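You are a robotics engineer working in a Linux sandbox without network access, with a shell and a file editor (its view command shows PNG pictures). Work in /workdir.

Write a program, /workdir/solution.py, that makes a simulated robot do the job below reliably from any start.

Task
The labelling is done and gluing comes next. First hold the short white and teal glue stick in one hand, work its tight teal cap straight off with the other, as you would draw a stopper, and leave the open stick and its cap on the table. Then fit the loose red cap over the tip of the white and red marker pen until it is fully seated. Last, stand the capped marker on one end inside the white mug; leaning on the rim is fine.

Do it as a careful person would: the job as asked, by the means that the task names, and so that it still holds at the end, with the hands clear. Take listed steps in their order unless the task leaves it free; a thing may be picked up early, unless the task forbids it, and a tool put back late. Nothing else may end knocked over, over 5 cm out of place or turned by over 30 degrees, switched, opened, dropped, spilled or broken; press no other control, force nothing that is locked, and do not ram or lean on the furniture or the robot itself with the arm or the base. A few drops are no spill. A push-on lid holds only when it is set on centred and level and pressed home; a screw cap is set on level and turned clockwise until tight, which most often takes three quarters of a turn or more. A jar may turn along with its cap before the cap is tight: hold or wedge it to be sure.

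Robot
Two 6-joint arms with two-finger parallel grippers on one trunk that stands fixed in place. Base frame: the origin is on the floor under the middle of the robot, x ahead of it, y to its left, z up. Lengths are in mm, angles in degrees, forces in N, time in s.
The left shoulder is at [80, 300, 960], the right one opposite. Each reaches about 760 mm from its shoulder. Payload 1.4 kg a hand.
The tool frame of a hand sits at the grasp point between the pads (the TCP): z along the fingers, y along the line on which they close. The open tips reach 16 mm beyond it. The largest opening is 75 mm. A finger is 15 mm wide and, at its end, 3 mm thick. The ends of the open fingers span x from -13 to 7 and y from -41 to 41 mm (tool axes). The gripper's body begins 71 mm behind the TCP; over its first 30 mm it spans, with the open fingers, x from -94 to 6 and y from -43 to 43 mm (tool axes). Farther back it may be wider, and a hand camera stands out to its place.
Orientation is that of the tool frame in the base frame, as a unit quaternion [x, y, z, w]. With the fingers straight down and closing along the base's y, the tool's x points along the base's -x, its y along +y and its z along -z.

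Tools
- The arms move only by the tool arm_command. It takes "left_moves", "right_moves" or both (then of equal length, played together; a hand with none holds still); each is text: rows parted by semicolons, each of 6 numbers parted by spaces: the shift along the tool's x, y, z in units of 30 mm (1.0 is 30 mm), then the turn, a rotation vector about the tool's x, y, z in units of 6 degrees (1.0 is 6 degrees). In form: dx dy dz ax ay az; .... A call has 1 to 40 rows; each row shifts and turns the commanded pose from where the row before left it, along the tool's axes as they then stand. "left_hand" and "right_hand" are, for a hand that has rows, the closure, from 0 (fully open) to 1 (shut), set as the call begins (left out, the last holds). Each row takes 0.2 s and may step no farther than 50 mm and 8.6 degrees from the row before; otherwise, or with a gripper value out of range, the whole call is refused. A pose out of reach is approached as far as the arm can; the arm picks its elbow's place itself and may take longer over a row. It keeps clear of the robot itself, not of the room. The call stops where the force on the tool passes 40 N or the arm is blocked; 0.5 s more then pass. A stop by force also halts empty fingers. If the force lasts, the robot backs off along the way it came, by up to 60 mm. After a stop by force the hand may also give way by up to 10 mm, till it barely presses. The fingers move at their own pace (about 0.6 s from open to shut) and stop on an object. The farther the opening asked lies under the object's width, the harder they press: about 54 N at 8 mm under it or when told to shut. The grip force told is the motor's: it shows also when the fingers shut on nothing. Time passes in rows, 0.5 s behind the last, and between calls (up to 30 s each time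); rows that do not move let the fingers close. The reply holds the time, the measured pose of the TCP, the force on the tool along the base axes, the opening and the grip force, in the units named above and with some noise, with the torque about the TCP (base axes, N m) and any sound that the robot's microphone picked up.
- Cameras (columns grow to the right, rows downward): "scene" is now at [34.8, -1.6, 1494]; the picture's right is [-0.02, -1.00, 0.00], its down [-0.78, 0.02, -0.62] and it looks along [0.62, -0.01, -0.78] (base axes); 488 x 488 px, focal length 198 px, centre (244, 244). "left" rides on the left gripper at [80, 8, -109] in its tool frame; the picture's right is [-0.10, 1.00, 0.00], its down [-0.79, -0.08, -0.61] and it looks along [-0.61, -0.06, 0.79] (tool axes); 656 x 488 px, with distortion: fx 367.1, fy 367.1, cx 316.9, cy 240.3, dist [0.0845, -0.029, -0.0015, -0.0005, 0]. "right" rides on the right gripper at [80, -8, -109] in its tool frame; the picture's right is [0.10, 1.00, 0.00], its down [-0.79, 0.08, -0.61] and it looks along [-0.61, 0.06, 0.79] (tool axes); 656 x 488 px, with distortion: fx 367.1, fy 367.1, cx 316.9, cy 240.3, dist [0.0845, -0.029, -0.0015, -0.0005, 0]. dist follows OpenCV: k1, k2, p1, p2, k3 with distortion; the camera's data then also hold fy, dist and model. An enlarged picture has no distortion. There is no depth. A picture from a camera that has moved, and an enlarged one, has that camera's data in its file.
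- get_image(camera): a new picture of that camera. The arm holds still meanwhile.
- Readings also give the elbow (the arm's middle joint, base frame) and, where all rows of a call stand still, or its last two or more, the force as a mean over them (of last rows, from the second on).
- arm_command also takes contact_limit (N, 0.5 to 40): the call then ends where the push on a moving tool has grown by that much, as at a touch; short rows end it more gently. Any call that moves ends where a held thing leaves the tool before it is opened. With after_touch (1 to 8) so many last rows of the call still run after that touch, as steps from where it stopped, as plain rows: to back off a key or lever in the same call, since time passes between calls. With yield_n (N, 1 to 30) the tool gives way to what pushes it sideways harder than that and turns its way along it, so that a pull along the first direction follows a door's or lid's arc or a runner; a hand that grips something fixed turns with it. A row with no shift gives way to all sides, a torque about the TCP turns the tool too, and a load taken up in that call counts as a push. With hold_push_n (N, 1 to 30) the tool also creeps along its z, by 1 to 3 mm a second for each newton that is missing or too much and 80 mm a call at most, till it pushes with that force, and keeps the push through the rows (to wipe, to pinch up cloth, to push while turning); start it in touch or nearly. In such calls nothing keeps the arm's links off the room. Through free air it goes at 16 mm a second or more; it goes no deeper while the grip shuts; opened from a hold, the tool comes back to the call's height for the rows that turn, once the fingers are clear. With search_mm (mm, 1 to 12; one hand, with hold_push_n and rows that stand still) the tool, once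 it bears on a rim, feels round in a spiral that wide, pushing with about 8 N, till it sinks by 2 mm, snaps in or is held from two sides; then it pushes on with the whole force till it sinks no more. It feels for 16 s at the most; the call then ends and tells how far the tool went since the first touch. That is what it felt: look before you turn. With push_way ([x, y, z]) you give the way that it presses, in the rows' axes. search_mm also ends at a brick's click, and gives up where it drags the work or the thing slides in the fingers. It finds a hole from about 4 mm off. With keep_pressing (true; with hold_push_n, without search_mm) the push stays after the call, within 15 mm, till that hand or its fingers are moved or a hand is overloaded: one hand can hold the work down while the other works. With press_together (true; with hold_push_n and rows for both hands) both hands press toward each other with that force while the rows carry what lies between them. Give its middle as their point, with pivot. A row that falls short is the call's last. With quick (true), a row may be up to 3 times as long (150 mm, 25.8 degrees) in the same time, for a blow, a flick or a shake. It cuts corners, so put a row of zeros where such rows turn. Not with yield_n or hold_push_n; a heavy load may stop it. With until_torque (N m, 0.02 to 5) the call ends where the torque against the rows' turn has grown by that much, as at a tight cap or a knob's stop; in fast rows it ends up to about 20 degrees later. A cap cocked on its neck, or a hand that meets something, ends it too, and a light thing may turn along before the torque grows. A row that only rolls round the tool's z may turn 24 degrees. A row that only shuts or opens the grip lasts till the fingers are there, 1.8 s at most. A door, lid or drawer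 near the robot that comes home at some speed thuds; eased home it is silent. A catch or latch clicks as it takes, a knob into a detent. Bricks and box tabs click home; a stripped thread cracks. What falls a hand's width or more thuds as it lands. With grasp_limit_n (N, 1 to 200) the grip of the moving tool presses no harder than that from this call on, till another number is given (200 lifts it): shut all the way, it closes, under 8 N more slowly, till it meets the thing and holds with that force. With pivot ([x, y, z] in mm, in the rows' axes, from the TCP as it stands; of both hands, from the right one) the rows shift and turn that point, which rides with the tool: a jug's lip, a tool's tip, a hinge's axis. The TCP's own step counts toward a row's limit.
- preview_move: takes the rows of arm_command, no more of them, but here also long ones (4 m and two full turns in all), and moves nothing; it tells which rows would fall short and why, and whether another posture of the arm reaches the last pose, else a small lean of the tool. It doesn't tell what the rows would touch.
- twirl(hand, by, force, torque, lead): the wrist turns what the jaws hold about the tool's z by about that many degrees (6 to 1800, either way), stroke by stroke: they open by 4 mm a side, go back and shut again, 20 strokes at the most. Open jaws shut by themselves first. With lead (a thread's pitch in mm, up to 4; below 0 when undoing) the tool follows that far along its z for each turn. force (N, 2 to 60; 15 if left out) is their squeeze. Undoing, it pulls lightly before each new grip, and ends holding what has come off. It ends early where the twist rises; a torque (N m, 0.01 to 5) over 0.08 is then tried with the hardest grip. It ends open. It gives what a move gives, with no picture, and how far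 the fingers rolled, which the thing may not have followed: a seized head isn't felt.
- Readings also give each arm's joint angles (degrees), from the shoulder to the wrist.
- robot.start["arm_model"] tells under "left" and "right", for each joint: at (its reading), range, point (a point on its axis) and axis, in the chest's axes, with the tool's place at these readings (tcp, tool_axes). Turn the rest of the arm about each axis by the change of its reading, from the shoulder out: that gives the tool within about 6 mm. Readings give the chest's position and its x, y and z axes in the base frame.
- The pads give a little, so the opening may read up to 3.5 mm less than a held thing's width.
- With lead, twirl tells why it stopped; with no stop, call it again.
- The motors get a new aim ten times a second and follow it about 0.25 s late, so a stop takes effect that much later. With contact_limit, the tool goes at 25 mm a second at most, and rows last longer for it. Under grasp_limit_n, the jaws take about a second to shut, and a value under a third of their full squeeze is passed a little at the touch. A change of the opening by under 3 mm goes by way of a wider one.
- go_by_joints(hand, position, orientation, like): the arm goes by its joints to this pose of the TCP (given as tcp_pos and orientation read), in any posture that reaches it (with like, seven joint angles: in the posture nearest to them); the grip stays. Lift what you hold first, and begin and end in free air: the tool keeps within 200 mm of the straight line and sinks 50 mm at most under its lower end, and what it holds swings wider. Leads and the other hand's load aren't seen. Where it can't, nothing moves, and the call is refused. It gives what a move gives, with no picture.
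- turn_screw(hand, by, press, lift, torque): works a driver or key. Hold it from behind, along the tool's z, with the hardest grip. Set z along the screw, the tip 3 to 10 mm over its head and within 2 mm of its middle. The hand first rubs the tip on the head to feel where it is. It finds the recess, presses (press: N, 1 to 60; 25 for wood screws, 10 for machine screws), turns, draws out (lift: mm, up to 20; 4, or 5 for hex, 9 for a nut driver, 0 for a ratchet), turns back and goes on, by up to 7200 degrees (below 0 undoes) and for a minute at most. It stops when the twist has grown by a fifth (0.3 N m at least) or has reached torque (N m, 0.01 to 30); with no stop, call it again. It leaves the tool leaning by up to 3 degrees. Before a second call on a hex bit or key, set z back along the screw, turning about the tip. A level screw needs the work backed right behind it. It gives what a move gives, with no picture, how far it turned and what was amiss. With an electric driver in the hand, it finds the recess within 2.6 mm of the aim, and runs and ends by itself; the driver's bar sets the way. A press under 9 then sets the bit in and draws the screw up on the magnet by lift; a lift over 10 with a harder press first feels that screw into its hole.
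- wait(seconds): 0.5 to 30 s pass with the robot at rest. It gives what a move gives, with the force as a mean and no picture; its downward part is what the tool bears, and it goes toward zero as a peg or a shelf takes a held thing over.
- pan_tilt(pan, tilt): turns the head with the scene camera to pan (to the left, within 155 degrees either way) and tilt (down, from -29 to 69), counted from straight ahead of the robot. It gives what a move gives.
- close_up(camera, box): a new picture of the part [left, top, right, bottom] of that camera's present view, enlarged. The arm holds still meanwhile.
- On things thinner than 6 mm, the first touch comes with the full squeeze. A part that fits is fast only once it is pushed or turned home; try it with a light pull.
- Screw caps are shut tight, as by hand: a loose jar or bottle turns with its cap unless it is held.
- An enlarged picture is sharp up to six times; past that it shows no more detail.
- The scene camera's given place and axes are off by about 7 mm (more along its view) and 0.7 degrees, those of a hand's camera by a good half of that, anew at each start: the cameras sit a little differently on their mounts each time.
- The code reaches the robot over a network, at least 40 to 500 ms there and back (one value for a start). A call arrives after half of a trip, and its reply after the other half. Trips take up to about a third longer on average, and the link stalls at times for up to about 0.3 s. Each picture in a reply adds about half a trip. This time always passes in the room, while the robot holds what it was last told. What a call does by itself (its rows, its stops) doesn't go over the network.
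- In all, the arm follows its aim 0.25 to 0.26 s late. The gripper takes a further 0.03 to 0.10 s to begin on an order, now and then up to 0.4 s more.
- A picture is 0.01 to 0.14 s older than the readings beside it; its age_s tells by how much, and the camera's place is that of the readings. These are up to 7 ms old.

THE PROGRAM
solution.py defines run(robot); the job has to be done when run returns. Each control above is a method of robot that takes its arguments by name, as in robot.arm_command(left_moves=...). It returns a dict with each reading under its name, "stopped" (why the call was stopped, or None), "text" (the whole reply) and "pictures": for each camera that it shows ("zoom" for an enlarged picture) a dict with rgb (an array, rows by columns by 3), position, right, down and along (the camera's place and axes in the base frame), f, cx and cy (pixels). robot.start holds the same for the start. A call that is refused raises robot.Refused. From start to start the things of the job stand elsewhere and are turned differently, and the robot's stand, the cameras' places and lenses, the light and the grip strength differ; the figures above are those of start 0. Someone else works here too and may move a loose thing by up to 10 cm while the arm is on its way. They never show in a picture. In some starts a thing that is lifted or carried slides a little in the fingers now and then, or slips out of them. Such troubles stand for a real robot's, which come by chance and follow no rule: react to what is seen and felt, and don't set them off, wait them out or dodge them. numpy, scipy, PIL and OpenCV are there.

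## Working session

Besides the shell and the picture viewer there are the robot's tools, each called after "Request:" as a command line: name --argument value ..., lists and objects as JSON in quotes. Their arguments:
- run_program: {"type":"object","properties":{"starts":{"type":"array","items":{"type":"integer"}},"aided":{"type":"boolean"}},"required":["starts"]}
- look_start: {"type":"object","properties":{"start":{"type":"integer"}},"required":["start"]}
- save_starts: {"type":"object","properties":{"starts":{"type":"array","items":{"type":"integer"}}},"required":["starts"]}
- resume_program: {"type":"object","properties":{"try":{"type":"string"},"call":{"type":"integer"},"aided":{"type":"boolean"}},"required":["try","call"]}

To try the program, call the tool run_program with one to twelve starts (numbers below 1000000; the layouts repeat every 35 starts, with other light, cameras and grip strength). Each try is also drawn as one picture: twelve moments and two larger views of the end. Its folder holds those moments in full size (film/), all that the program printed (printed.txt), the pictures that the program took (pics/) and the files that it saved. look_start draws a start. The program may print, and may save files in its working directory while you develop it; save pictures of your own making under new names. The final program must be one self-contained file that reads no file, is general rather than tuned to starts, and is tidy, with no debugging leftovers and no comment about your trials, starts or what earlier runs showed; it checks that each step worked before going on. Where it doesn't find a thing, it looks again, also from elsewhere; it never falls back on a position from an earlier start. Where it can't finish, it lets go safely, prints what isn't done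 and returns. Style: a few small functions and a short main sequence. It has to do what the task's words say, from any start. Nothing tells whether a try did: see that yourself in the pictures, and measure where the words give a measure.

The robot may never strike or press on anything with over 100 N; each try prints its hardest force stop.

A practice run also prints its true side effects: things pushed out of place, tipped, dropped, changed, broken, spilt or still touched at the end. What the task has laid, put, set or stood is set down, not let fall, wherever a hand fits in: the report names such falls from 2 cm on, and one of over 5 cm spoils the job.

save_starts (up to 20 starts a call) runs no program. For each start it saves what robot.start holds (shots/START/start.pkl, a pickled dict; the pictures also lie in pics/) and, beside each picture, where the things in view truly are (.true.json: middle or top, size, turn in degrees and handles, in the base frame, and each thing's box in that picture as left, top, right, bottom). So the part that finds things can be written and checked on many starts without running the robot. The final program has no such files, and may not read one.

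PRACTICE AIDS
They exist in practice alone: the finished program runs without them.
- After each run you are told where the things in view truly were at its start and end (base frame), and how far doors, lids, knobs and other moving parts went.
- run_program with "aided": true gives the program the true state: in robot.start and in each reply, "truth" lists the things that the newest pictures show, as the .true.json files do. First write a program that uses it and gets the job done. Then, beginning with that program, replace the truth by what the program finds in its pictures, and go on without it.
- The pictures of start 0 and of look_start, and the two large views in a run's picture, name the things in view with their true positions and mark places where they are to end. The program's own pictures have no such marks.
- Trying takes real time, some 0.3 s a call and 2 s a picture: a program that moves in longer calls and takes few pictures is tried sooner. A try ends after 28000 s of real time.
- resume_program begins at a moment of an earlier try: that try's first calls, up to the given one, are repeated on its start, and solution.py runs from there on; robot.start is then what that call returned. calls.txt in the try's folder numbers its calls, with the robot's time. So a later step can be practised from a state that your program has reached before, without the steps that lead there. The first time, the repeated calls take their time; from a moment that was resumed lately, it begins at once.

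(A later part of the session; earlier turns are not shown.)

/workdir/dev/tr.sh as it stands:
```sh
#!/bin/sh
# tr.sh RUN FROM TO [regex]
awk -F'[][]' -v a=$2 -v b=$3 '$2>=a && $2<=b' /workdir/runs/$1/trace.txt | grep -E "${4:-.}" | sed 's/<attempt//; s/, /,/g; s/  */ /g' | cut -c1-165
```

Request:
run_program --starts '[110,111,112,113,114,115,116,117,118,119,120,121]'

```text
start 110: the program ran to its end; ended at 449 s after 346 calls; force stops 0; side effects: none; picture: runs/030_start110/film.png
truly, at the start (base frame, mm): glue stick middle [430.0, -91.0, 760.0], turned 0.0 degrees; marker pen middle [431.0, 53.0, 758.0], turned 0.0 degrees; mug middle [639.0, 130.0, 797.0], turned -22.0 degrees; glue stick cap middle [430.0, -124.0, 760.0], turned 0.0 degrees; rechargeable cell middle [579.0, 360.0, 760.0], turned -90.0 degrees; rechargeable cell middle [613.0, 360.0, 760.0], turned 90.0 degrees; cell tray middle [630.0, 360.0, 755.0], turned -90.0 degrees; obstacle block middle [610.0, -152.0, 795.0], turned 0.0 degrees; rechargeable cell middle [647.0, 360.0, 760.0], turned -90.0 degrees; scale tare button middle [569.0, 510.0, 769.0], slid to -0.0 (shut 0.0, open 2.0); marker pen cap middle [510.0, 40.0, 771.0], turned -90.0 degrees; rechargeable cell middle [681.0, 360.0, 760.0], turned 90.0 degrees; left robot wheel middle [571.0, -544.0, 779.0], turned to -0.0 degrees (shut 0.0, open 360.0); wheeled robot middle [590.0, -597.0, 814.0], turned -140.0 degrees; scale middle [655.0, 565.0, 759.0], turned -90.0 degrees; blue usb stick middle [749.0, -136.0, 754.0], turned -174.0 degrees
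truly, at the end (base frame, mm): glue stick middle [365.0, 79.0, 761.0], turned -2.0 degrees; marker pen middle [646.0, 136.0, 830.0], turned -95.0 degrees; mug middle [639.0, 130.0, 797.0], turned -22.0 degrees; rechargeable cell middle [579.0, 360.0, 760.0], turned -90.0 degrees; rechargeable cell middle [613.0, 360.0, 760.0], turned 90.0 degrees; left robot wheel middle [571.0, -544.0, 779.0], turned to -0.0 degrees (shut 0.0, open 360.0); cell tray middle [630.0, 360.0, 755.0], turned -90.0 degrees; rechargeable cell middle [647.0, 360.0, 760.0], turned -90.0 degrees; wheeled robot middle [590.0, -597.0, 814.0], turned -140.0 degrees; rechargeable cell middle [681.0, 360.0, 760.0], turned 90.0 degrees; obstacle block middle [610.0, -152.0, 795.0], turned 0.0 degrees; scale middle [655.0, 565.0, 759.0], turned -90.0 degrees; glue stick cap middle [445.0, -96.0, 760.0], turned 0.0 degrees; marker pen cap middle [646.0, 136.0, 778.0], turned 163.0 degrees; test button middle [801.0, 331.0, 768.0], slid to -0.0 (shut 0.0, open 2.0); cell tester middle [818.0, 345.0, 764.0], turned -84.0 degrees
truly, parts that move: scale tare button slides from 0 (shut) to 2 (open) mm: -0 at the start, -0 to -0 on the way, -0 at the end; left robot wheel turns from 0 (shut) to 360 (open) degrees: -0 at the start, -0 to -0 on the way, -0 at the end; test button slides from 0 (shut) to 2 (open) mm: -0 at the start, -0 to -0 on the way, -0 at the end; cell tester bay spring contact slides from 0 (shut) to 4 (open) mm: -0 at the start, -0 to -0 on the way, -0 at the end; right charger bay spring contact slides from 0 (shut) to 4 (open) mm: -0 at the start, -0 to -0 on the way, -0 at the end
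[346] Done.

start 111: the program ran to its end; ended at 365 s after 270 calls; force stops 0; side effects: none; picture: runs/030_start111/film.png
truly, at the start (base frame, mm): glue stick middle [480.0, -91.0, 760.0], turned 0.0 degrees; marker pen middle [481.0, 53.0, 758.0], turned 0.0 degrees; mug middle [782.0, 126.0, 797.0], turned 77.0 degrees; glue stick cap middle [480.0, -124.0, 760.0], turned 0.0 degrees; obstacle block middle [660.0, -152.0, 795.0], turned 0.0 degrees; left robot wheel middle [621.0, -544.0, 779.0], turned to -0.0 degrees (shut 0.0, open 360.0); wheeled robot middle [640.0, -597.0, 814.0], turned -140.0 degrees; marker pen cap middle [560.0, 40.0, 771.0], turned -90.0 degrees
truly, at the end (base frame, mm): glue stick middle [407.0, 64.0, 760.0], turned 3.0 degrees; marker pen middle [761.0, 117.0, 827.0], turned -119.0 degrees; mug middle [782.0, 126.0, 797.0], turned 77.0 degrees; rechargeable cell middle [629.0, 360.0, 760.0], turned -90.0 degrees; rechargeable cell middle [663.0, 360.0, 760.0], turned 90.0 degrees; left robot wheel middle [621.0, -544.0, 779.0], turned to -0.0 degrees (shut 0.0, open 360.0); cell tray middle [680.0, 360.0, 755.0], turned -90.0 degrees; rechargeable cell middle [697.0, 360.0, 760.0], turned -90.0 degrees; wheeled robot middle [640.0, -597.0, 814.0], turned -140.0 degrees; rechargeable cell middle [731.0, 360.0, 760.0], turned 90.0 degrees; obstacle block middle [660.0, -152.0, 795.0], turned 0.0 degrees; glue stick cap middle [485.0, -79.0, 760.0], turned 0.0 degrees; scale middle [705.0, 565.0, 759.0], turned -90.0 degrees
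truly, parts that move: left robot wheel turns from 0 (shut) to 360 (open) degrees: -0 at the start, -0 to -0 on the way, -0 at the end; scale tare button slides from 0 (shut) to 2 (open) mm: -0 at the start, -0 to -0 on the way, -0 at the end; test button slides from 0 (shut) to 2 (open) mm: -0 at the start, -0 to -0 on the way, -0 at the end; cell tester bay spring contact slides from 0 (shut) to 4 (open) mm: -0 at the start, -0 to -0 on the way, -0 at the end; servo arm turns from -95 (shut) to 95 (open) degrees: 0 at the start, 0 to 0 on the way, 0 at the end; servo tester switch slides from 0 (shut) to 9 (open) mm: 0 at the start, 0 to 0 on the way, 0 at the end
[270] Done.

start 112: the program ran to its end; ended at 281 s after 196 calls; force stops 10, the hardest at 40 N; side effects: none; picture: runs/030_start112/film.png
truly, at the start (base frame, mm): glue stick middle [530.0, -91.0, 760.0], turned 0.0 degrees; marker pen middle [531.0, 53.0, 758.0], turned 0.0 degrees; mug middle [748.0, -15.0, 797.0], turned -103.0 degrees; glue stick cap middle [530.0, -124.0, 760.0], turned 0.0 degrees; rechargeable cell middle [679.0, 360.0, 760.0], turned -90.0 degrees; rechargeable cell middle [713.0, 360.0, 760.0], turned 90.0 degrees; marker pen cap middle [610.0, 40.0, 771.0], turned -90.0 degrees; obstacle block middle [710.0, -152.0, 795.0], turned 0.0 degrees; cell tray middle [730.0, 360.0, 755.0], turned -90.0 degrees; left robot wheel middle [671.0, -544.0, 779.0], turned to -0.0 degrees (shut 0.0, open 360.0); wheeled robot middle [690.0, -597.0, 814.0], turned -140.0 degrees
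truly, at the end (base frame, mm): glue stick middle [459.0, 41.0, 761.0], turned -1.0 degrees; marker pen middle [531.0, 53.0, 758.0], turned 0.0 degrees; mug middle [748.0, -15.0, 797.0], turned -103.0 degrees; marker pen cap middle [610.0, 40.0, 771.0], turned -90.0 degrees; glue stick cap middle [547.0, -108.0, 760.0], turned -3.0 degrees; obstacle block middle [710.0, -152.0, 795.0], turned 0.0 degrees; rechargeable cell middle [679.0, 360.0, 760.0], turned -90.0 degrees; blue usb stick middle [849.0, -136.0, 754.0], turned -174.0 degrees; scale tare button middle [669.0, 510.0, 769.0], slid to -0.0 (shut 0.0, open 2.0); rechargeable cell middle [713.0, 360.0, 760.0], turned 90.0 degrees; cell tray middle [730.0, 360.0, 755.0], turned -90.0 degrees; rechargeable cell middle [747.0, 360.0, 760.0], turned -90.0 degrees; red usb stick middle [909.0, -131.0, 754.0], turned -174.0 degrees; rechargeable cell middle [781.0, 360.0, 760.0], turned 90.0 degrees; scale middle [755.0, 565.0, 759.0], turned -90.0 degrees; robot charging connector middle [1020.0, -60.0, 760.0], turned -90.0 degrees
truly, parts that move: left robot wheel turns from 0 (shut) to 360 (open) degrees: -0 at the start, -0 to -0 on the way, -0 at the end; scale tare button slides from 0 (shut) to 2 (open) mm: -0 at the start, -0 to -0 on the way, -0 at the end
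[120] Trouble: a move ended early: stopped in row 4 (right hand): the force on the tool passed its limit at 40 N (the readings are from after the stop); the commanded pose is now the measured one
[136] Trouble: a move ended early: stopped in row 2 (right hand): the force on the tool passed its limit at 40 N (the readings are from after the stop); the commanded pose is now the measured one
[138] Trouble: a move ended early: stopped in row 3 (right hand): the force on the tool passed its limit at 40 N (the readings are from after the stop); the commanded pose is now the measured one
[148] Trouble: a move ended early: stopped in row 2 (right hand): the force on the tool passed its limit at 40 N (the readings are from after the stop); the commanded pose is now the measured one
[163] Trouble: a move ended early: stopped in row 5 (right hand): the force on the tool passed its limit at 40 N (the readings are from after the stop); the commanded pose is now the measured one
[178] Trouble: a move ended early: stopped in row 4 (right hand): the force on the tool passed its limit at 40 N (the readings are from after the stop); the commanded pose is now the measured one
[180] Trouble: a move ended early: stopped in row 3 (right hand): the force on the tool passed its limit at 40 N (the readings are from after the stop); the commanded pose is now the measured one
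[190] Trouble: a move ended early: stopped in row 2 (right hand): the force on the tool passed its limit at 40 N (the readings are from after the stop); the commanded pose is now the measured one
[196] Not done: cap the marker; stand the marker in the mug

start 113: the program ran to its end; ended at 380 s after 275 calls; force stops 0; side effects: none; picture: runs/030_start113/film.png
truly, at the start (base frame, mm): glue stick middle [480.0, -141.0, 760.0], turned 0.0 degrees; marker pen middle [481.0, 3.0, 758.0], turned 0.0 degrees; mug middle [716.0, 48.0, 797.0], turned -175.0 degrees; glue stick cap middle [480.0, -174.0, 760.0], turned 0.0 degrees; rechargeable cell middle [629.0, 310.0, 760.0], turned -90.0 degrees; rechargeable cell middle [663.0, 310.0, 760.0], turned 90.0 degrees; obstacle block middle [660.0, -202.0, 795.0], turned 0.0 degrees; cell tray middle [680.0, 310.0, 755.0], turned -90.0 degrees; rechargeable cell middle [697.0, 310.0, 760.0], turned -90.0 degrees; marker pen cap middle [560.0, -10.0, 771.0], turned -90.0 degrees; rechargeable cell middle [731.0, 310.0, 760.0], turned 90.0 degrees; left robot wheel middle [621.0, -594.0, 779.0], turned to -0.0 degrees (shut 0.0, open 360.0); scale middle [705.0, 515.0, 759.0], turned -90.0 degrees; wheeled robot middle [640.0, -647.0, 814.0], turned -140.0 degrees; blue usb stick middle [799.0, -186.0, 754.0], turned -174.0 degrees
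truly, at the end (base frame, mm): glue stick middle [421.0, 60.0, 761.0], turned -2.0 degrees; marker pen middle [721.0, 55.0, 824.0], turned 119.0 degrees; mug middle [716.0, 47.0, 797.0], turned -176.0 degrees; rechargeable cell middle [629.0, 310.0, 760.0], turned -90.0 degrees; rechargeable cell middle [663.0, 310.0, 760.0], turned 90.0 degrees; glue stick cap middle [479.0, -138.0, 761.0], turned -3.0 degrees; left robot wheel middle [621.0, -594.0, 779.0], turned to -0.0 degrees (shut 0.0, open 360.0); cell tray middle [680.0, 310.0, 755.0], turned -90.0 degrees; obstacle block middle [660.0, -202.0, 795.0], turned 0.0 degrees; rechargeable cell middle [697.0, 310.0, 760.0], turned -90.0 degrees; scale middle [705.0, 515.0, 759.0], turned -90.0 degrees; wheeled robot middle [640.0, -647.0, 814.0], turned -140.0 degrees; rechargeable cell middle [731.0, 310.0, 760.0], turned 90.0 degrees; blue usb stick middle [799.0, -186.0, 754.0], turned -174.0 degrees
truly, parts that move: left robot wheel turns from 0 (shut) to 360 (open) degrees: -0 at the start, -0 to -0 on the way, -0 at the end; scale tare button slides from 0 (shut) to 2 (open) mm: -0 at the start, -0 to -0 on the way, -0 at the end; test button slides from 0 (shut) to 2 (open) mm: -0 at the start, -0 to -0 on the way, -0 at the end; cell tester bay spring contact slides from 0 (shut) to 4 (open) mm: -0 at the start, -0 to -0 on the way, -0 at the end
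[142] Trouble: the marker is not where it was
[275] Done.

start 114: the program ran to its end; ended at 435 s after 284 calls; force stops 0; side effects: none; picture: runs/030_start114/film.png
truly, at the start (base frame, mm): glue stick middle [480.0, 9.0, 760.0], turned 0.0 degrees; marker pen middle [481.0, 153.0, 758.0], turned 0.0 degrees; mug middle [697.0, 148.0, 797.0], turned 89.0 degrees; left robot wheel middle [621.0, -444.0, 779.0], turned to -0.0 degrees (shut 0.0, open 360.0); glue stick cap middle [480.0, -24.0, 760.0], turned 0.0 degrees; wheeled robot middle [640.0, -497.0, 814.0], turned -140.0 degrees; obstacle block middle [660.0, -52.0, 795.0], turned 0.0 degrees; marker pen cap middle [560.0, 140.0, 771.0], turned -90.0 degrees
truly, at the end (base frame, mm): glue stick middle [399.0, 63.0, 761.0], turned 0.0 degrees; marker pen middle [708.0, 126.0, 830.0], turned -96.0 degrees; mug middle [697.0, 148.0, 797.0], turned 89.0 degrees; left robot wheel middle [621.0, -444.0, 779.0], turned to -0.0 degrees (shut 0.0, open 360.0); wheeled robot middle [640.0, -497.0, 814.0], turned -140.0 degrees; rechargeable cell middle [629.0, 460.0, 760.0], turned -90.0 degrees; rechargeable cell middle [663.0, 460.0, 760.0], turned 90.0 degrees; cell tray middle [680.0, 460.0, 755.0], turned -90.0 degrees; rechargeable cell middle [697.0, 460.0, 760.0], turned -90.0 degrees; rechargeable cell middle [731.0, 460.0, 760.0], turned 90.0 degrees; glue stick cap middle [482.0, -39.0, 760.0], turned 1.0 degrees; marker pen cap middle [708.0, 126.0, 778.0], turned -174.0 degrees; scale middle [705.0, 665.0, 759.0], turned -90.0 degrees; obstacle block middle [660.0, -52.0, 795.0], turned 0.0 degrees
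truly, parts that move: left robot wheel turns from 0 (shut) to 360 (open) degrees: -0 at the start, -0 to -0 on the way, -0 at the end; cell tester bay spring contact slides from 0 (shut) to 4 (open) mm: -0 at the start, -0 to -0 on the way, -0 at the end; scale tare button slides from 0 (shut) to 2 (open) mm: -0 at the start, -0 to -0 on the way, -0 at the end; test button slides from 0 (shut) to 2 (open) mm: -0 at the start, -0 to -0 on the way, -0 at the end; right charger bay spring contact slides from 0 (shut) to 4 (open) mm: -0 at the start, -0 to -0 on the way, -0 at the end; left charger bay spring contact slides from 0 (shut) to 4 (open) mm: -0 at the start, -0 to -0 on the way, -0 at the end
[284] Done.

start 115: the program ran to its end; ended at 516 s after 378 calls; force stops 0; side effects: none; picture: runs/030_start115/film.png
truly, at the start (base frame, mm): glue stick middle [480.0, -91.0, 760.0], turned 0.0 degrees; marker pen middle [481.0, 53.0, 758.0], turned 0.0 degrees; mug middle [694.0, 144.0, 797.0], turned 164.0 degrees; glue stick cap middle [480.0, -124.0, 760.0], turned 0.0 degrees; rechargeable cell middle [629.0, 360.0, 760.0], turned -90.0 degrees; rechargeable cell middle [663.0, 360.0, 760.0], turned 90.0 degrees; obstacle block middle [660.0, -152.0, 795.0], turned 0.0 degrees; cell tray middle [680.0, 360.0, 755.0], turned -90.0 degrees; marker pen cap middle [560.0, 40.0, 771.0], turned -90.0 degrees; scale tare button middle [619.0, 510.0, 769.0], slid to -0.0 (shut 0.0, open 2.0); rechargeable cell middle [697.0, 360.0, 760.0], turned -90.0 degrees; left robot wheel middle [621.0, -544.0, 779.0], turned to -0.0 degrees (shut 0.0, open 360.0); rechargeable cell middle [731.0, 360.0, 760.0], turned 90.0 degrees; wheeled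 robot middle [640.0, -597.0, 814.0], turned -140.0 degrees; scale middle [705.0, 565.0, 759.0], turned -90.0 degrees
truly, at the end (base frame, mm): glue stick middle [426.0, 60.0, 761.0], turned -178.0 degrees; marker pen middle [388.0, 120.0, 759.0], turned -2.0 degrees; mug middle [694.0, 144.0, 797.0], turned 164.0 degrees; marker pen cap middle [407.0, -113.0, 771.0], turned -95.0 degrees; glue stick cap middle [507.0, -97.0, 761.0], turned -2.0 degrees; rechargeable cell middle [629.0, 360.0, 760.0], turned -90.0 degrees; scale tare button middle [619.0, 510.0, 769.0], slid to -0.0 (shut 0.0, open 2.0); obstacle block middle [660.0, -152.0, 795.0], turned 0.0 degrees; rechargeable cell middle [663.0, 360.0, 760.0], turned 90.0 degrees; cell tray middle [680.0, 360.0, 755.0], turned -90.0 degrees; rechargeable cell middle [697.0, 360.0, 760.0], turned -90.0 degrees; rechargeable cell middle [731.0, 360.0, 760.0], turned 90.0 degrees; scale middle [705.0, 565.0, 759.0], turned -90.0 degrees; blue usb stick middle [799.0, -136.0, 754.0], turned -174.0 degrees; test button middle [851.0, 331.0, 768.0], slid to -0.0 (shut 0.0, open 2.0)
truly, parts that move: scale tare button slides from 0 (shut) to 2 (open) mm: -0 at the start, -0 to -0 on the way, -0 at the end; left robot wheel turns from 0 (shut) to 360 (open) degrees: -0 at the start, -0 to -0 on the way, -0 at the end; test button slides from 0 (shut) to 2 (open) mm: -0 at the start, -0 to -0 on the way, -0 at the end
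[184] Trouble: the marker's tip is not in sight
[215] Trouble: the red cap is not in sight
[258] Trouble: the marker's tip is not in sight
[281] Trouble: the marker's tip is not in sight
[304] Trouble: the marker's tip is not in sight
[329] Trouble: the marker's tip is not in sight
[378] Not done: cap the marker; stand the marker in the mug

start 116: the program ran to its end; ended at 354 s after 259 calls; force stops 0; side effects: none; picture: runs/030_start116/film.png
truly, at the start (base frame, mm): glue stick middle [380.0, -91.0, 760.0], turned 0.0 degrees; marker pen middle [381.0, 53.0, 758.0], turned 0.0 degrees; mug middle [645.0, -6.0, 797.0], turned -70.0 degrees; rechargeable cell middle [529.0, 360.0, 760.0], turned -90.0 degrees; rechargeable cell middle [563.0, 360.0, 760.0], turned 90.0 degrees; glue stick cap middle [380.0, -124.0, 760.0], turned 0.0 degrees; cell tray middle [580.0, 360.0, 755.0], turned -90.0 degrees; obstacle block middle [560.0, -152.0, 795.0], turned 0.0 degrees; rechargeable cell middle [597.0, 360.0, 760.0], turned -90.0 degrees; scale tare button middle [519.0, 510.0, 769.0], slid to -0.0 (shut 0.0, open 2.0); rechargeable cell middle [631.0, 360.0, 760.0], turned 90.0 degrees; left robot wheel middle [521.0, -544.0, 779.0], turned to -0.0 degrees (shut 0.0, open 360.0); marker pen cap middle [460.0, 40.0, 771.0], turned -90.0 degrees; wheeled robot middle [540.0, -597.0, 814.0], turned -140.0 degrees; scale middle [605.0, 565.0, 759.0], turned -90.0 degrees; blue usb stick middle [699.0, -136.0, 754.0], turned -174.0 degrees
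truly, at the end (base frame, mm): glue stick middle [301.0, 93.0, 761.0], turned -2.0 degrees; marker pen middle [648.0, 5.0, 830.0], turned -104.0 degrees; mug middle [644.0, -6.0, 797.0], turned -71.0 degrees; rechargeable cell middle [529.0, 360.0, 760.0], turned -90.0 degrees; rechargeable cell middle [563.0, 360.0, 760.0], turned 90.0 degrees; cell tray middle [580.0, 360.0, 755.0], turned -90.0 degrees; left robot wheel middle [521.0, -544.0, 779.0], turned to -0.0 degrees (shut 0.0, open 360.0); rechargeable cell middle [597.0, 360.0, 760.0], turned -90.0 degrees; wheeled robot middle [540.0, -597.0, 814.0], turned -140.0 degrees; rechargeable cell middle [631.0, 360.0, 760.0], turned 90.0 degrees; scale middle [605.0, 565.0, 759.0], turned -90.0 degrees; obstacle block middle [560.0, -152.0, 795.0], turned 0.0 degrees; glue stick cap middle [367.0, -78.0, 760.0], turned 0.0 degrees; cell tester middle [768.0, 345.0, 764.0], turned -84.0 degrees; blue usb stick middle [699.0, -136.0, 754.0], turned -174.0 degrees; cross screwdriver middle [815.0, 475.0, 765.0], turned -10.0 degrees
truly, parts that move: scale tare button slides from 0 (shut) to 2 (open) mm: -0 at the start, -0 to -0 on the way, -0 at the end; left robot wheel turns from 0 (shut) to 360 (open) degrees: -0 at the start, -0 to -0 on the way, -0 at the end; test button slides from 0 (shut) to 2 (open) mm: -0 at the start, -0 to -0 on the way, -0 at the end; cell tester bay spring contact slides from 0 (shut) to 4 (open) mm: -0 at the start, -0 to -0 on the way, -0 at the end; trackpad slides from 0 (shut) to 1 (open) mm: -0 at the start, -0 to -0 on the way, -0 at the end; right charger bay spring contact slides from 0 (shut) to 4 (open) mm: -0 at the start, -0 to -0 on the way, -0 at the end; left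 charger bay spring contact slides from 0 (shut) to 4 (open) mm: -0 at the start, -0 to -0 on the way, -0 at the end
[259] Done.

start 117: the program ran to its end; ended at 346 s after 252 calls; force stops 0; side effects: none; picture: runs/030_start117/film.png
truly, at the start (base frame, mm): glue stick middle [380.0, -141.0, 760.0], turned 0.0 degrees; marker pen middle [381.0, 3.0, 758.0], turned 0.0 degrees; mug middle [685.0, -42.0, 797.0], turned 84.0 degrees; rechargeable cell middle [529.0, 310.0, 760.0], turned -90.0 degrees; scale tare button middle [519.0, 460.0, 769.0], slid to -0.0 (shut 0.0, open 2.0); rechargeable cell middle [563.0, 310.0, 760.0], turned 90.0 degrees; cell tray middle [580.0, 310.0, 755.0], turned -90.0 degrees; left robot wheel middle [520.0, -594.0, 779.0], turned to -0.0 degrees (shut 0.0, open 360.0); rechargeable cell middle [597.0, 310.0, 760.0], turned -90.0 degrees; wheeled robot middle [540.0, -647.0, 814.0], turned -140.0 degrees; rechargeable cell middle [631.0, 310.0, 760.0], turned 90.0 degrees; glue stick cap middle [380.0, -174.0, 760.0], turned 0.0 degrees; marker pen cap middle [460.0, -10.0, 771.0], turned -90.0 degrees; wire offcut middle [621.0, 400.0, 751.0], turned -70.0 degrees
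truly, at the end (base frame, mm): glue stick middle [322.0, 78.0, 761.0], turned -2.0 degrees; marker pen middle [674.0, -51.0, 823.0], turned -54.0 degrees; mug middle [685.0, -43.0, 797.0], turned 83.0 degrees; rechargeable cell middle [529.0, 310.0, 760.0], turned -90.0 degrees; rechargeable cell middle [563.0, 310.0, 760.0], turned 90.0 degrees; cell tray middle [580.0, 310.0, 755.0], turned -90.0 degrees; rechargeable cell middle [597.0, 310.0, 760.0], turned -90.0 degrees; rechargeable cell middle [631.0, 310.0, 760.0], turned 90.0 degrees; scale middle [605.0, 515.0, 759.0], turned -90.0 degrees; obstacle block middle [578.0, -195.0, 795.0], turned 0.0 degrees; glue stick cap middle [382.0, -138.0, 761.0], turned 1.0 degrees; wheeled robot middle [540.0, -647.0, 814.0], turned -140.0 degrees; blue usb stick middle [698.0, -186.0, 754.0], turned -174.0 degrees; cell tester middle [769.0, 295.0, 764.0], turned -84.0 degrees; cross screwdriver middle [815.0, 425.0, 765.0], turned -10.0 degrees; red usb stick middle [758.0, -181.0, 754.0], turned -174.0 degrees
truly, parts that move: scale tare button slides from 0 (shut) to 2 (open) mm: -0 at the start, -0 to -0 on the way, -0 at the end; left robot wheel turns from 0 (shut) to 360 (open) degrees: -0 at the start, -0 to -0 on the way, -0 at the end; robot power switch slides from 0 (shut) to 7 (open) mm: 7 at the start, 7 to 7 on the way, 7 at the end; cell tester bay spring contact slides from 0 (shut) to 4 (open) mm: -0 at the start, -0 to -0 on the way, -0 at the end; test button slides from 0 (shut) to 2 (open) mm: -0 at the start, -0 to -0 on the way, -0 at the end; right charger bay spring contact slides from 0 (shut) to 4 (open) mm: -0 at the start, -0 to -0 on the way, -0 at the end
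[252] Done.

start 118: the program ran to its end; ended at 516 s after 354 calls; force stops 0; side effects: none; picture: runs/030_start118/film.png
truly, at the start (base frame, mm): glue stick middle [480.0, 9.0, 760.0], turned 0.0 degrees; marker pen middle [481.0, 153.0, 758.0], turned 0.0 degrees; mug middle [812.0, 198.0, 797.0], turned -175.0 degrees; marker pen cap middle [560.0, 140.0, 771.0], turned -90.0 degrees; glue stick cap middle [480.0, -24.0, 760.0], turned 0.0 degrees; wheeled robot middle [640.0, -497.0, 814.0], turned -140.0 degrees; robot power switch middle [656.0, -507.0, 846.0], slid to 7.0 (shut 0.0, open 7.0); cell tray middle [680.0, 460.0, 755.0], turned -90.0 degrees; obstacle block middle [660.0, -52.0, 795.0], turned 0.0 degrees
truly, at the end (base frame, mm): glue stick middle [408.0, 53.0, 760.0], turned -180.0 degrees; marker pen middle [812.0, 201.0, 827.0], turned -69.0 degrees; mug middle [812.0, 200.0, 797.0], turned -176.0 degrees; left robot wheel middle [621.0, -444.0, 779.0], turned to -0.0 degrees (shut 0.0, open 360.0); wheeled robot middle [640.0, -497.0, 814.0], turned -140.0 degrees; rechargeable cell middle [629.0, 460.0, 760.0], turned -90.0 degrees; rechargeable cell middle [663.0, 460.0, 760.0], turned 90.0 degrees; cell tray middle [680.0, 460.0, 755.0], turned -90.0 degrees; rechargeable cell middle [697.0, 460.0, 760.0], turned -90.0 degrees; rechargeable cell middle [731.0, 460.0, 760.0], turned 90.0 degrees; glue stick cap middle [504.0, -48.0, 760.0], turned 0.0 degrees; obstacle block middle [660.0, -52.0, 795.0], turned 0.0 degrees; scale middle [705.0, 665.0, 759.0], turned -90.0 degrees
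truly, parts that move: robot power switch slides from 0 (shut) to 7 (open) mm: 7 at the start, 7 to 7 on the way, 7 at the end; left robot wheel turns from 0 (shut) to 360 (open) degrees: -0 at the start, -0 to -0 on the way, -0 at the end; cell tester bay spring contact slides from 0 (shut) to 4 (open) mm: -0 at the start, -0 to -0 on the way, -0 at the end; scale tare button slides from 0 (shut) to 2 (open) mm: -0 at the start, -0 to -0 on the way, -0 at the end; test button slides from 0 (shut) to 2 (open) mm: -0 at the start, -0 to -0 on the way, -0 at the end; right charger bay spring contact slides from 0 (shut) to 4 (open) mm: -0 at the start, -0 to -0 on the way, -0 at the end; left charger bay spring contact slides from 0 (shut) to 4 (open) mm: -0 at the start, -0 to -0 on the way, -0 at the end
[354] Done.

start 119: the program ran to its end; ended at 257 s after 137 calls; force stops 0; side effects: none; picture: runs/030_start119/film.png
truly, at the start (base frame, mm): glue stick middle [430.0, 9.0, 760.0], turned 0.0 degrees; marker pen middle [431.0, 153.0, 758.0], turned 0.0 degrees; mug middle [621.0, 103.0, 797.0], turned 113.0 degrees; left robot wheel middle [571.0, -444.0, 779.0], turned to -0.0 degrees (shut 0.0, open 360.0); wheeled robot middle [590.0, -497.0, 814.0], turned -140.0 degrees; glue stick cap middle [430.0, -24.0, 760.0], turned 0.0 degrees; obstacle block middle [610.0, -52.0, 795.0], turned 0.0 degrees; marker pen cap middle [510.0, 140.0, 771.0], turned -90.0 degrees
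truly, at the end (base frame, mm): glue stick middle [441.0, -15.0, 761.0], turned 1.0 degrees; marker pen middle [431.0, 153.0, 758.0], turned 0.0 degrees; mug middle [621.0, 103.0, 797.0], turned 113.0 degrees; glue stick cap middle [441.0, -48.0, 761.0], turned 1.0 degrees; obstacle block middle [610.0, -52.0, 795.0], turned 0.0 degrees; marker pen cap middle [510.0, 140.0, 771.0], turned -90.0 degrees; rechargeable cell middle [579.0, 460.0, 760.0], turned -90.0 degrees; rechargeable cell middle [613.0, 460.0, 760.0], turned 90.0 degrees; cell tray middle [630.0, 460.0, 755.0], turned -90.0 degrees; rechargeable cell middle [647.0, 460.0, 760.0], turned -90.0 degrees; rechargeable cell middle [681.0, 460.0, 760.0], turned 90.0 degrees; blue usb stick middle [749.0, -36.0, 754.0], turned -174.0 degrees; red usb stick middle [809.0, -31.0, 754.0], turned -174.0 degrees; scale middle [655.0, 665.0, 759.0], turned -90.0 degrees; cell tester middle [818.0, 445.0, 764.0], turned -84.0 degrees
truly, parts that move: left robot wheel turns from 0 (shut) to 360 (open) degrees: -0 at the start, -0 to -0 on the way, -0 at the end; trackpad slides from 0 (shut) to 1 (open) mm: -0 at the start, -0 to -0 on the way, -0 at the end
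[44] Trouble: the glue stick is not where it was
[57] Trouble: the glue stick is not where it was
[70] Trouble: the glue stick is not where it was
[83] Trouble: the glue stick is not where it was
[96] Trouble: the glue stick is not where it was
[109] Trouble: the glue stick is not where it was
[137] Not done: open the glue stick; leave the glue stick and its cap on the table; cap the marker; stand the marker in the mug

start 120: the program ran to its end; ended at 375 s after 301 calls; force stops 0; side effects: none; picture: runs/030_start120/film.png
truly, at the start (base frame, mm): glue stick middle [430.0, -41.0, 760.0], turned 0.0 degrees; marker pen middle [431.0, 103.0, 758.0], turned 0.0 degrees; mug middle [676.0, 182.0, 797.0], turned 41.0 degrees; glue stick cap middle [430.0, -74.0, 760.0], turned 0.0 degrees; marker pen cap middle [510.0, 90.0, 771.0], turned -90.0 degrees; rechargeable cell middle [613.0, 410.0, 760.0], turned 90.0 degrees; left robot wheel middle [571.0, -494.0, 779.0], turned to -0.0 degrees (shut 0.0, open 360.0); cell tray middle [630.0, 410.0, 755.0], turned -90.0 degrees; rechargeable cell middle [647.0, 410.0, 760.0], turned -90.0 degrees; obstacle block middle [610.0, -102.0, 795.0], turned 0.0 degrees; wheeled robot middle [590.0, -547.0, 814.0], turned -140.0 degrees; rechargeable cell middle [681.0, 410.0, 760.0], turned 90.0 degrees; scale tare button middle [569.0, 560.0, 769.0], slid to -0.0 (shut 0.0, open 2.0); scale middle [655.0, 615.0, 759.0], turned -90.0 degrees; blue usb stick middle [749.0, -86.0, 754.0], turned -174.0 degrees
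truly, at the end (base frame, mm): glue stick middle [382.0, 61.0, 760.0], turned 1.0 degrees; marker pen middle [675.0, 168.0, 830.0], turned -92.0 degrees; mug middle [676.0, 182.0, 797.0], turned 41.0 degrees; left robot wheel middle [571.0, -494.0, 779.0], turned to -0.0 degrees (shut 0.0, open 360.0); rechargeable cell middle [579.0, 410.0, 760.0], turned -90.0 degrees; rechargeable cell middle [613.0, 410.0, 760.0], turned 90.0 degrees; wheeled robot middle [590.0, -547.0, 814.0], turned -140.0 degrees; cell tray middle [630.0, 410.0, 755.0], turned -90.0 degrees; rechargeable cell middle [647.0, 410.0, 760.0], turned -90.0 degrees; rechargeable cell middle [681.0, 410.0, 760.0], turned 90.0 degrees; scale middle [655.0, 615.0, 759.0], turned -90.0 degrees; obstacle block middle [610.0, -102.0, 795.0], turned 0.0 degrees; marker pen cap middle [675.0, 168.0, 778.0], turned 171.0 degrees; glue stick cap middle [448.0, -62.0, 760.0], turned -1.0 degrees; test button middle [801.0, 381.0, 768.0], slid to -0.0 (shut 0.0, open 2.0); cell tester middle [818.0, 395.0, 764.0], turned -84.0 degrees
truly, parts that move: left robot wheel turns from 0 (shut) to 360 (open) degrees: -0 at the start, -0 to -0 on the way, -0 at the end; scale tare button slides from 0 (shut) to 2 (open) mm: -0 at the start, -0 to -0 on the way, -0 at the end; test button slides from 0 (shut) to 2 (open) mm: -0 at the start, -0 to -0 on the way, -0 at the end; cell tester bay spring contact slides from 0 (shut) to 4 (open) mm: -0 at the start, -0 to -0 on the way, -0 at the end; right charger bay spring contact slides from 0 (shut) to 4 (open) mm: -0 at the start, -0 to -0 on the way, -0 at the end; left charger bay spring contact slides from 0 (shut) to 4 (open) mm: -0 at the start, -0 to -0 on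 the way, -0 at the end
[301] Done.

start 121: the program ran to its end; ended at 368 s after 243 calls; force stops 0; side effects: none; picture: runs/030_start121/film.png
truly, at the start (base frame, mm): glue stick middle [480.0, -191.0, 760.0], turned 0.0 degrees; marker pen middle [481.0, -47.0, 758.0], turned 0.0 degrees; mug middle [744.0, 5.0, 797.0], turned 162.0 degrees; glue stick cap middle [480.0, -224.0, 760.0], turned 0.0 degrees; rechargeable cell middle [629.0, 260.0, 760.0], turned -90.0 degrees; obstacle block middle [660.0, -252.0, 795.0], turned 0.0 degrees; rechargeable cell middle [663.0, 260.0, 760.0], turned 90.0 degrees; marker pen cap middle [560.0, -60.0, 771.0], turned -90.0 degrees; cell tray middle [680.0, 260.0, 755.0], turned -90.0 degrees; rechargeable cell middle [697.0, 260.0, 760.0], turned -90.0 degrees; rechargeable cell middle [731.0, 260.0, 760.0], turned 90.0 degrees; scale middle [705.0, 465.0, 759.0], turned -90.0 degrees; blue usb stick middle [799.0, -236.0, 754.0], turned -174.0 degrees
truly, at the end (base frame, mm): glue stick middle [440.0, 44.0, 760.0], turned -2.0 degrees; marker pen middle [755.0, 4.0, 823.0], turned -93.0 degrees; mug middle [749.0, 3.0, 797.0], turned 159.0 degrees; glue stick cap middle [483.0, -203.0, 760.0], turned -2.0 degrees; rechargeable cell middle [629.0, 260.0, 760.0], turned -90.0 degrees; obstacle block middle [660.0, -252.0, 795.0], turned 0.0 degrees; rechargeable cell middle [663.0, 260.0, 760.0], turned 90.0 degrees; cell tray middle [680.0, 260.0, 755.0], turned -90.0 degrees; scale middle [705.0, 465.0, 759.0], turned -90.0 degrees; rechargeable cell middle [697.0, 260.0, 760.0], turned -90.0 degrees; left robot wheel middle [621.0, -644.0, 779.0], turned to -0.0 degrees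 (shut 0.0, open 360.0); rechargeable cell middle [731.0, 260.0, 760.0], turned 90.0 degrees; wheeled robot middle [640.0, -697.0, 814.0], turned -140.0 degrees; blue usb stick middle [799.0, -236.0, 754.0], turned -174.0 degrees
truly, parts that move: left robot wheel turns from 0 (shut) to 360 (open) degrees: -0 at the start, -0 to -0 on the way, -0 at the end; scale tare button slides from 0 (shut) to 2 (open) mm: -0 at the start, -0 to -0 on the way, -0 at the end; test button slides from 0 (shut) to 2 (open) mm: -0 at the start, -0 to -0 on the way, -0 at the end; cell tester bay spring contact slides from 0 (shut) to 4 (open) mm: -0 at the start, -0 to -0 on the way, -0 at the end
[243] Done.
```

```bash
cd /workdir && export PYTHONPATH=$PYTHONPATH:dev && dev/tr.sh 030_start112 108 138 'mv r|fit' | cut -c1-150 | head -24; dev/tr.sh 030_start119 38 46 'fit|LOAD|mv l' | cut -c1-150; python dev/show.py runs/030_start115 183 184 215 runs/030_start119 44 57 runs/030_start112 135
```

```text
[108] mv r lower<lay_down<empty_hands at [542.0,-103.0,776.7] lead [-2.2,0.7,-7.7] [-0.4,0.4,-0.1] F [-4.3,-0.5,2.5] gap 20.4 marg 16
[111] mv r lay_down<empty_hands<put_away_glue at [537.7,-103.5,820.0] lead [2.1,1.2,9.0] [-0.1,-1.1,-0.0] F [1.2,-0.3,-3.0] gap 45.4 marg 16
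[112] mv r travel<park<survey at [539.7,-102.5,884.7] lead [0.1,0.2,10.3] [-0.2,-1.1,-0.1] F [0.3,-0.3,-2.1] gap 45.4 marg 16
[113] mv r travel<park<survey at [440.3,-389.9,914.3] lead [-0.3,-0.1,5.7] [0.2,-1.3,-0.1] F [0.0,0.1,-0.5] gap 45.4 marg 33
[114] fit red cap share 0.99 OK end [612.06 39.89 791.02] axis [0.018,-0.006,-1.0]
[115] fit red cap share 0.99 OK end [609.85 39.28 792.98] axis [0.015,-0.01,-1.0]
[116] mv r travel<take<fetch at [592.9,27.1,896.0] lead [-0.1,1.7,-1.0] [-0.4,0.0,0.1] F [-11.2,-7.9,-3.1] gap 45.4 marg 17
[117] mv r travel<take<fetch at [610.9,38.8,859.9] lead [-1.0,0.5,-2.9] [-0.5,0.1,0.2] F [-13.4,-7.9,-1.2] gap 45.4 marg 7
[119] fit red cap share 0.99 OK end [615.85 58.72 816.39] axis [0.151,0.061,-0.987]
[120] mv r nudge<settle<close_in at [600.6,40.7,812.7] lead [14.0,18.3,20.6] [1.8,-3.5,0.0] F [-7.1,-4.0,-2.3] gap 45.4 marg -7
[122] mv r recover<works at [606.4,43.8,819.6] lead [-6.5,-3.6,-12.4] [-1.4,2.0,0.1] F [8.4,5.2,0.7] gap 45.4 marg 3
[127] mv r travel<park<survey at [591.1,32.1,892.0] lead [-1.9,0.8,3.0] [0.2,-0.2,0.0] F [6.8,4.3,0.4] gap 45.4 marg 7
[128] mv r travel<park<survey at [437.6,-389.5,923.8] lead [2.4,-0.5,-3.8] [1.0,0.4,-0.4] F [-3.2,2.4,0.0] gap 45.4 marg 33
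[129] fit red cap share 1.00 OK end [612.08 39.87 791.08] axis [0.018,-0.007,-1.0]
[130] fit red cap share 0.99 OK end [609.96 39.29 792.86] axis [0.014,-0.011,-1.0]
[131] mv r travel<take<fetch at [591.1,26.3,900.9] lead [1.8,2.5,-5.9] [-0.5,0.4,0.2] F [-9.5,-6.8,-2.4] gap 45.4 marg 17
[132] mv r travel<take<fetch at [608.6,37.7,863.5] lead [1.4,1.6,-6.6] [-0.5,0.5,0.2] F [-9.5,-6.7,-1.1] gap 45.4 marg 7
[134] fit red cap share 0.99 OK end [613.96 58.05 816.02] axis [0.146,0.056,-0.988]
[135] mv r nudge<settle<close_in at [617.3,53.1,860.7] lead [-0.5,7.2,-27.3] [-1.4,2.3,-0.1] F [-9.6,-6.1,1.2] gap 45.4 marg -8
[136] mv r nudge<settle<close_in at [597.7,40.4,811.2] lead [17.7,18.4,29.0] [3.1,-4.1,-0.2] F [-18.8,-12.1,-4.4] gap 45.4 marg -5
[138] mv r recover<works at [588.7,35.6,791.9] lead [-1.0,-1.4,-1.8] [-0.3,0.2,0.0] F [13.3,7.9,-1.3] gap 45.4 marg 5
[38] mv l travel<open_glue<works at [384.0,72.2,917.1] lead [-0.9,-0.3,-1.9] [0.1,0.2,0.1] F [0.4,-0.3,3.3] gap 45.1 marg 14
[39] mv l travel<open_glue<works at [384.0,72.4,917.0] lead [-0.9,-0.5,-1.8] [0.0,0.3,0.0] F [-0.1,-0.5,2.7] gap 45.1 marg 14
[41] fit glue stick share 0.78 OK end [ 449.82 -108.89 862.39] axis [-0.002,0.991,0.134]
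[41] LOAD right glue stick [-13.26 0.04 0.39] [ 0.84 -0.01 0.55] gap 19.8 held mid [449.71 -65.29 868.29]
[42] mv l open_glue<works at [382.0,-45.7,919.5] lead [0.8,-1.3,-2.3] [0.3,0.3,0.2] F [-1.7,3.3,0.2] gap 45.1 marg 8
[44] fit glue stick share 0.29 REJECT end [ 463.48 -110.17 883.8 ] axis [-0.03,0.995,0.094]
[46] mv l recover<works at [382.5,-45.2,919.8] lead [-0.4,-0.7,-0.1] [-0.0,-0.0,0.0] F [-0.6,-0.5,0.6] gap 45.1 marg 8Traceback (most recent call last):
  File "/workdir/dev/show.py", line 26, in <module>
    for c in ([int(a)] if int(a)>0 else list(F)[int(a):]): ims.append(picture(run,c,VIEWS,F))
                                                                      ~~~~~~~^^^^^^^^^^^^^^^
  File "/workdir/dev/show.py", line 14, in picture
    v=view(F[c]); im=np.clip(v.rgb[...,::-1]*1.4,0,255).astype(np.uint8).copy(); txt=f"{run.split('/')[-1]} [{c}]"
           ~^^^
KeyError: 135
```

View /workdir/v/m.png

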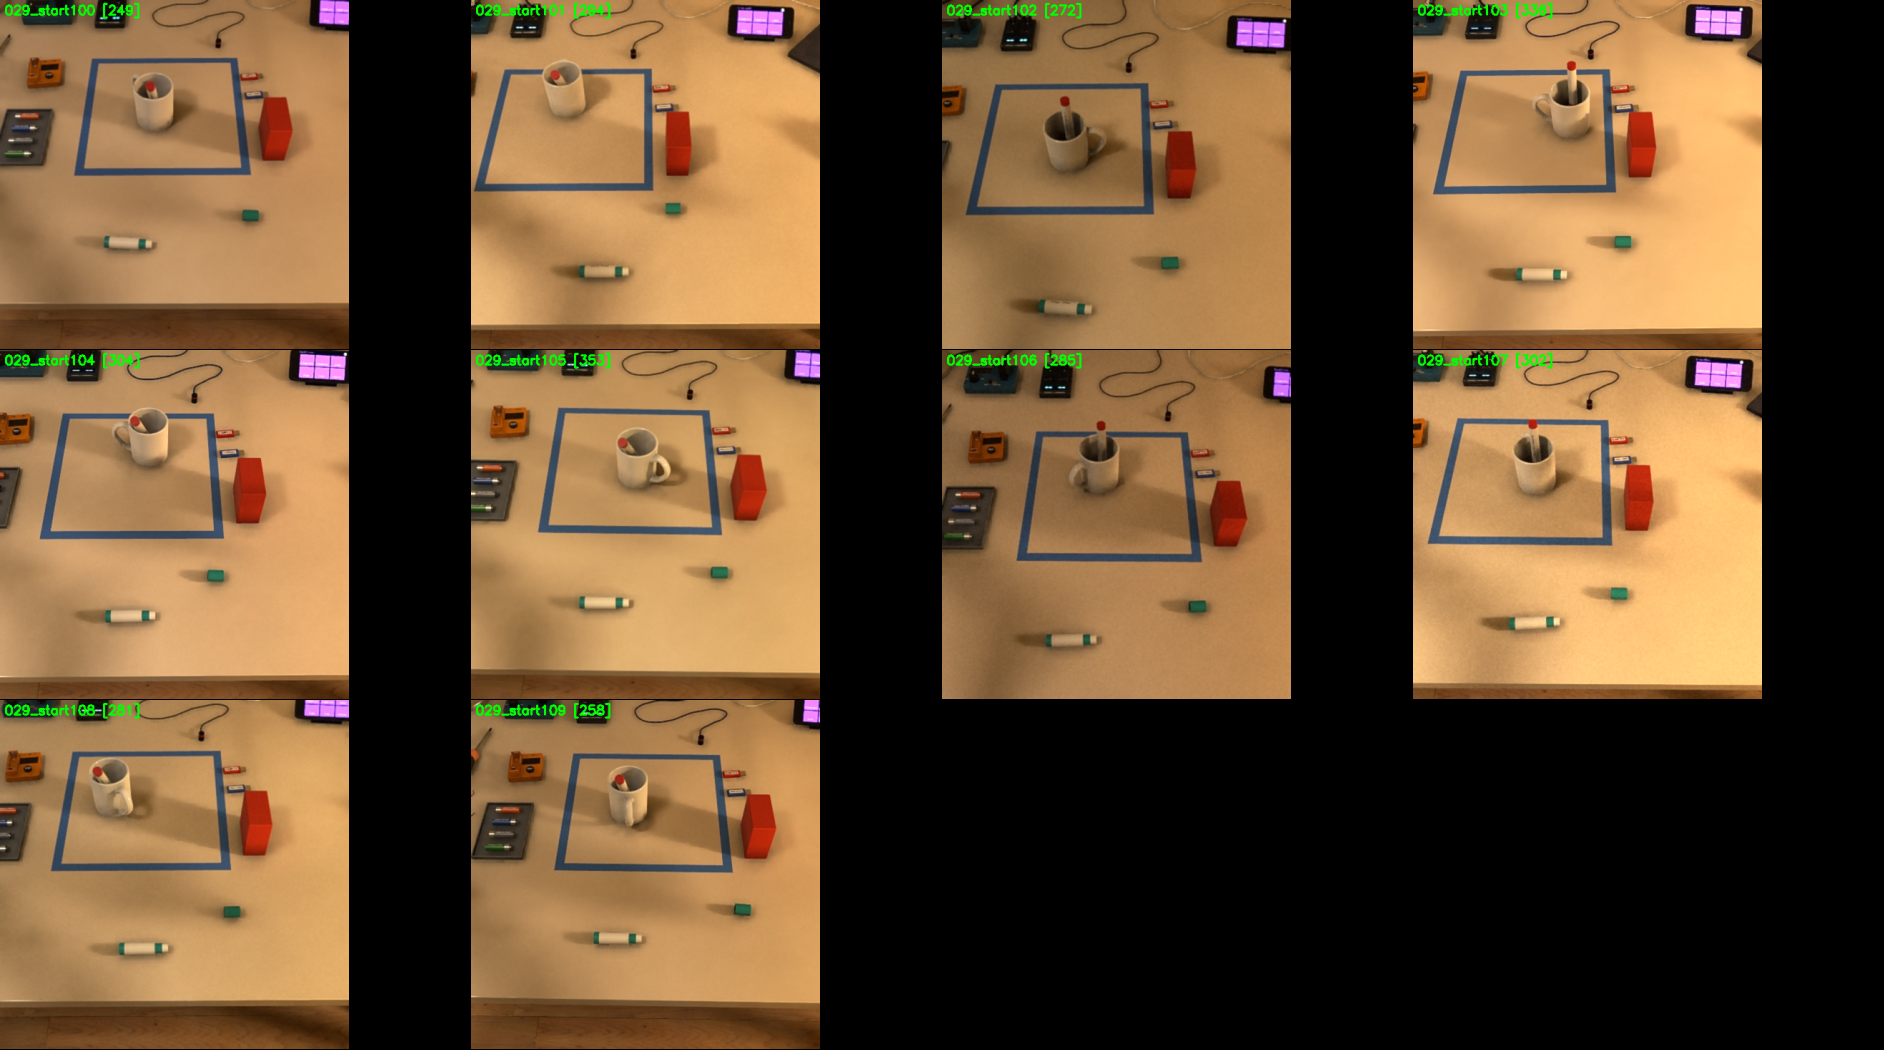

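```bash
cd /workdir && export PYTHONPATH=$PYTHONPATH:dev && python dev/show.py runs/030_start115 183 184 215 runs/030_start119 44 57 runs/030_start112 134 && dev/tr.sh 030_start115 170 330 'MISFIT' | cut -c1-90 | head -14
```

```text
[173] MISFIT off [1.33 0.06 4.77] spin [-0.97 0.01 1.1 ] gap 61.4
[184] MISFIT off [-3.41 -0.4 4.59] spin [-8.96 -1.47 -6.79] gap -18.6
[196] MISFIT off [13.69 0.06 -0.95] spin [1.92 0.11 5.45] gap 59.9
[227] MISFIT off [4.44 0.1 7.4 ] spin [0.07 0.03 2.3 ] gap 59.9
[243] MISFIT off [-5.02 -0.73 6.79] spin [-7.53 -1.29 -5.71] gap -18.6
[247] MISFIT off [-8.27 -1.33 0.58] spin [ 0.99 0.1 -6.88] gap 63.9
[258] MISFIT off [-0.45 -0.07 0.6 ] spin [-8.93 -1.55 -6.81] gap -18.6
[270] MISFIT off [ 1.07 0.1 10.88] spin [-0.46 0.02 1.88] gap 59.9
[281] MISFIT off [-3.87 -0.52 5.26] spin [-9.37 -1.61 -7.05] gap -18.6
[293] MISFIT off [-0.46 0.12 10.37] spin [0.16 0.02 1.97] gap 59.4
[304] MISFIT off [-3.2 -0.49 4.38] spin [-10.44 -1.84 -7.82] gap -18.6
[316] MISFIT off [ 1.97 0.23 10.67] spin [0.5 0.04 1.72] gap 59.9
[329] MISFIT off [-2.54 -0.36 3.44] spin [-9.42 -1.56 -7.11] gap -18.6
```

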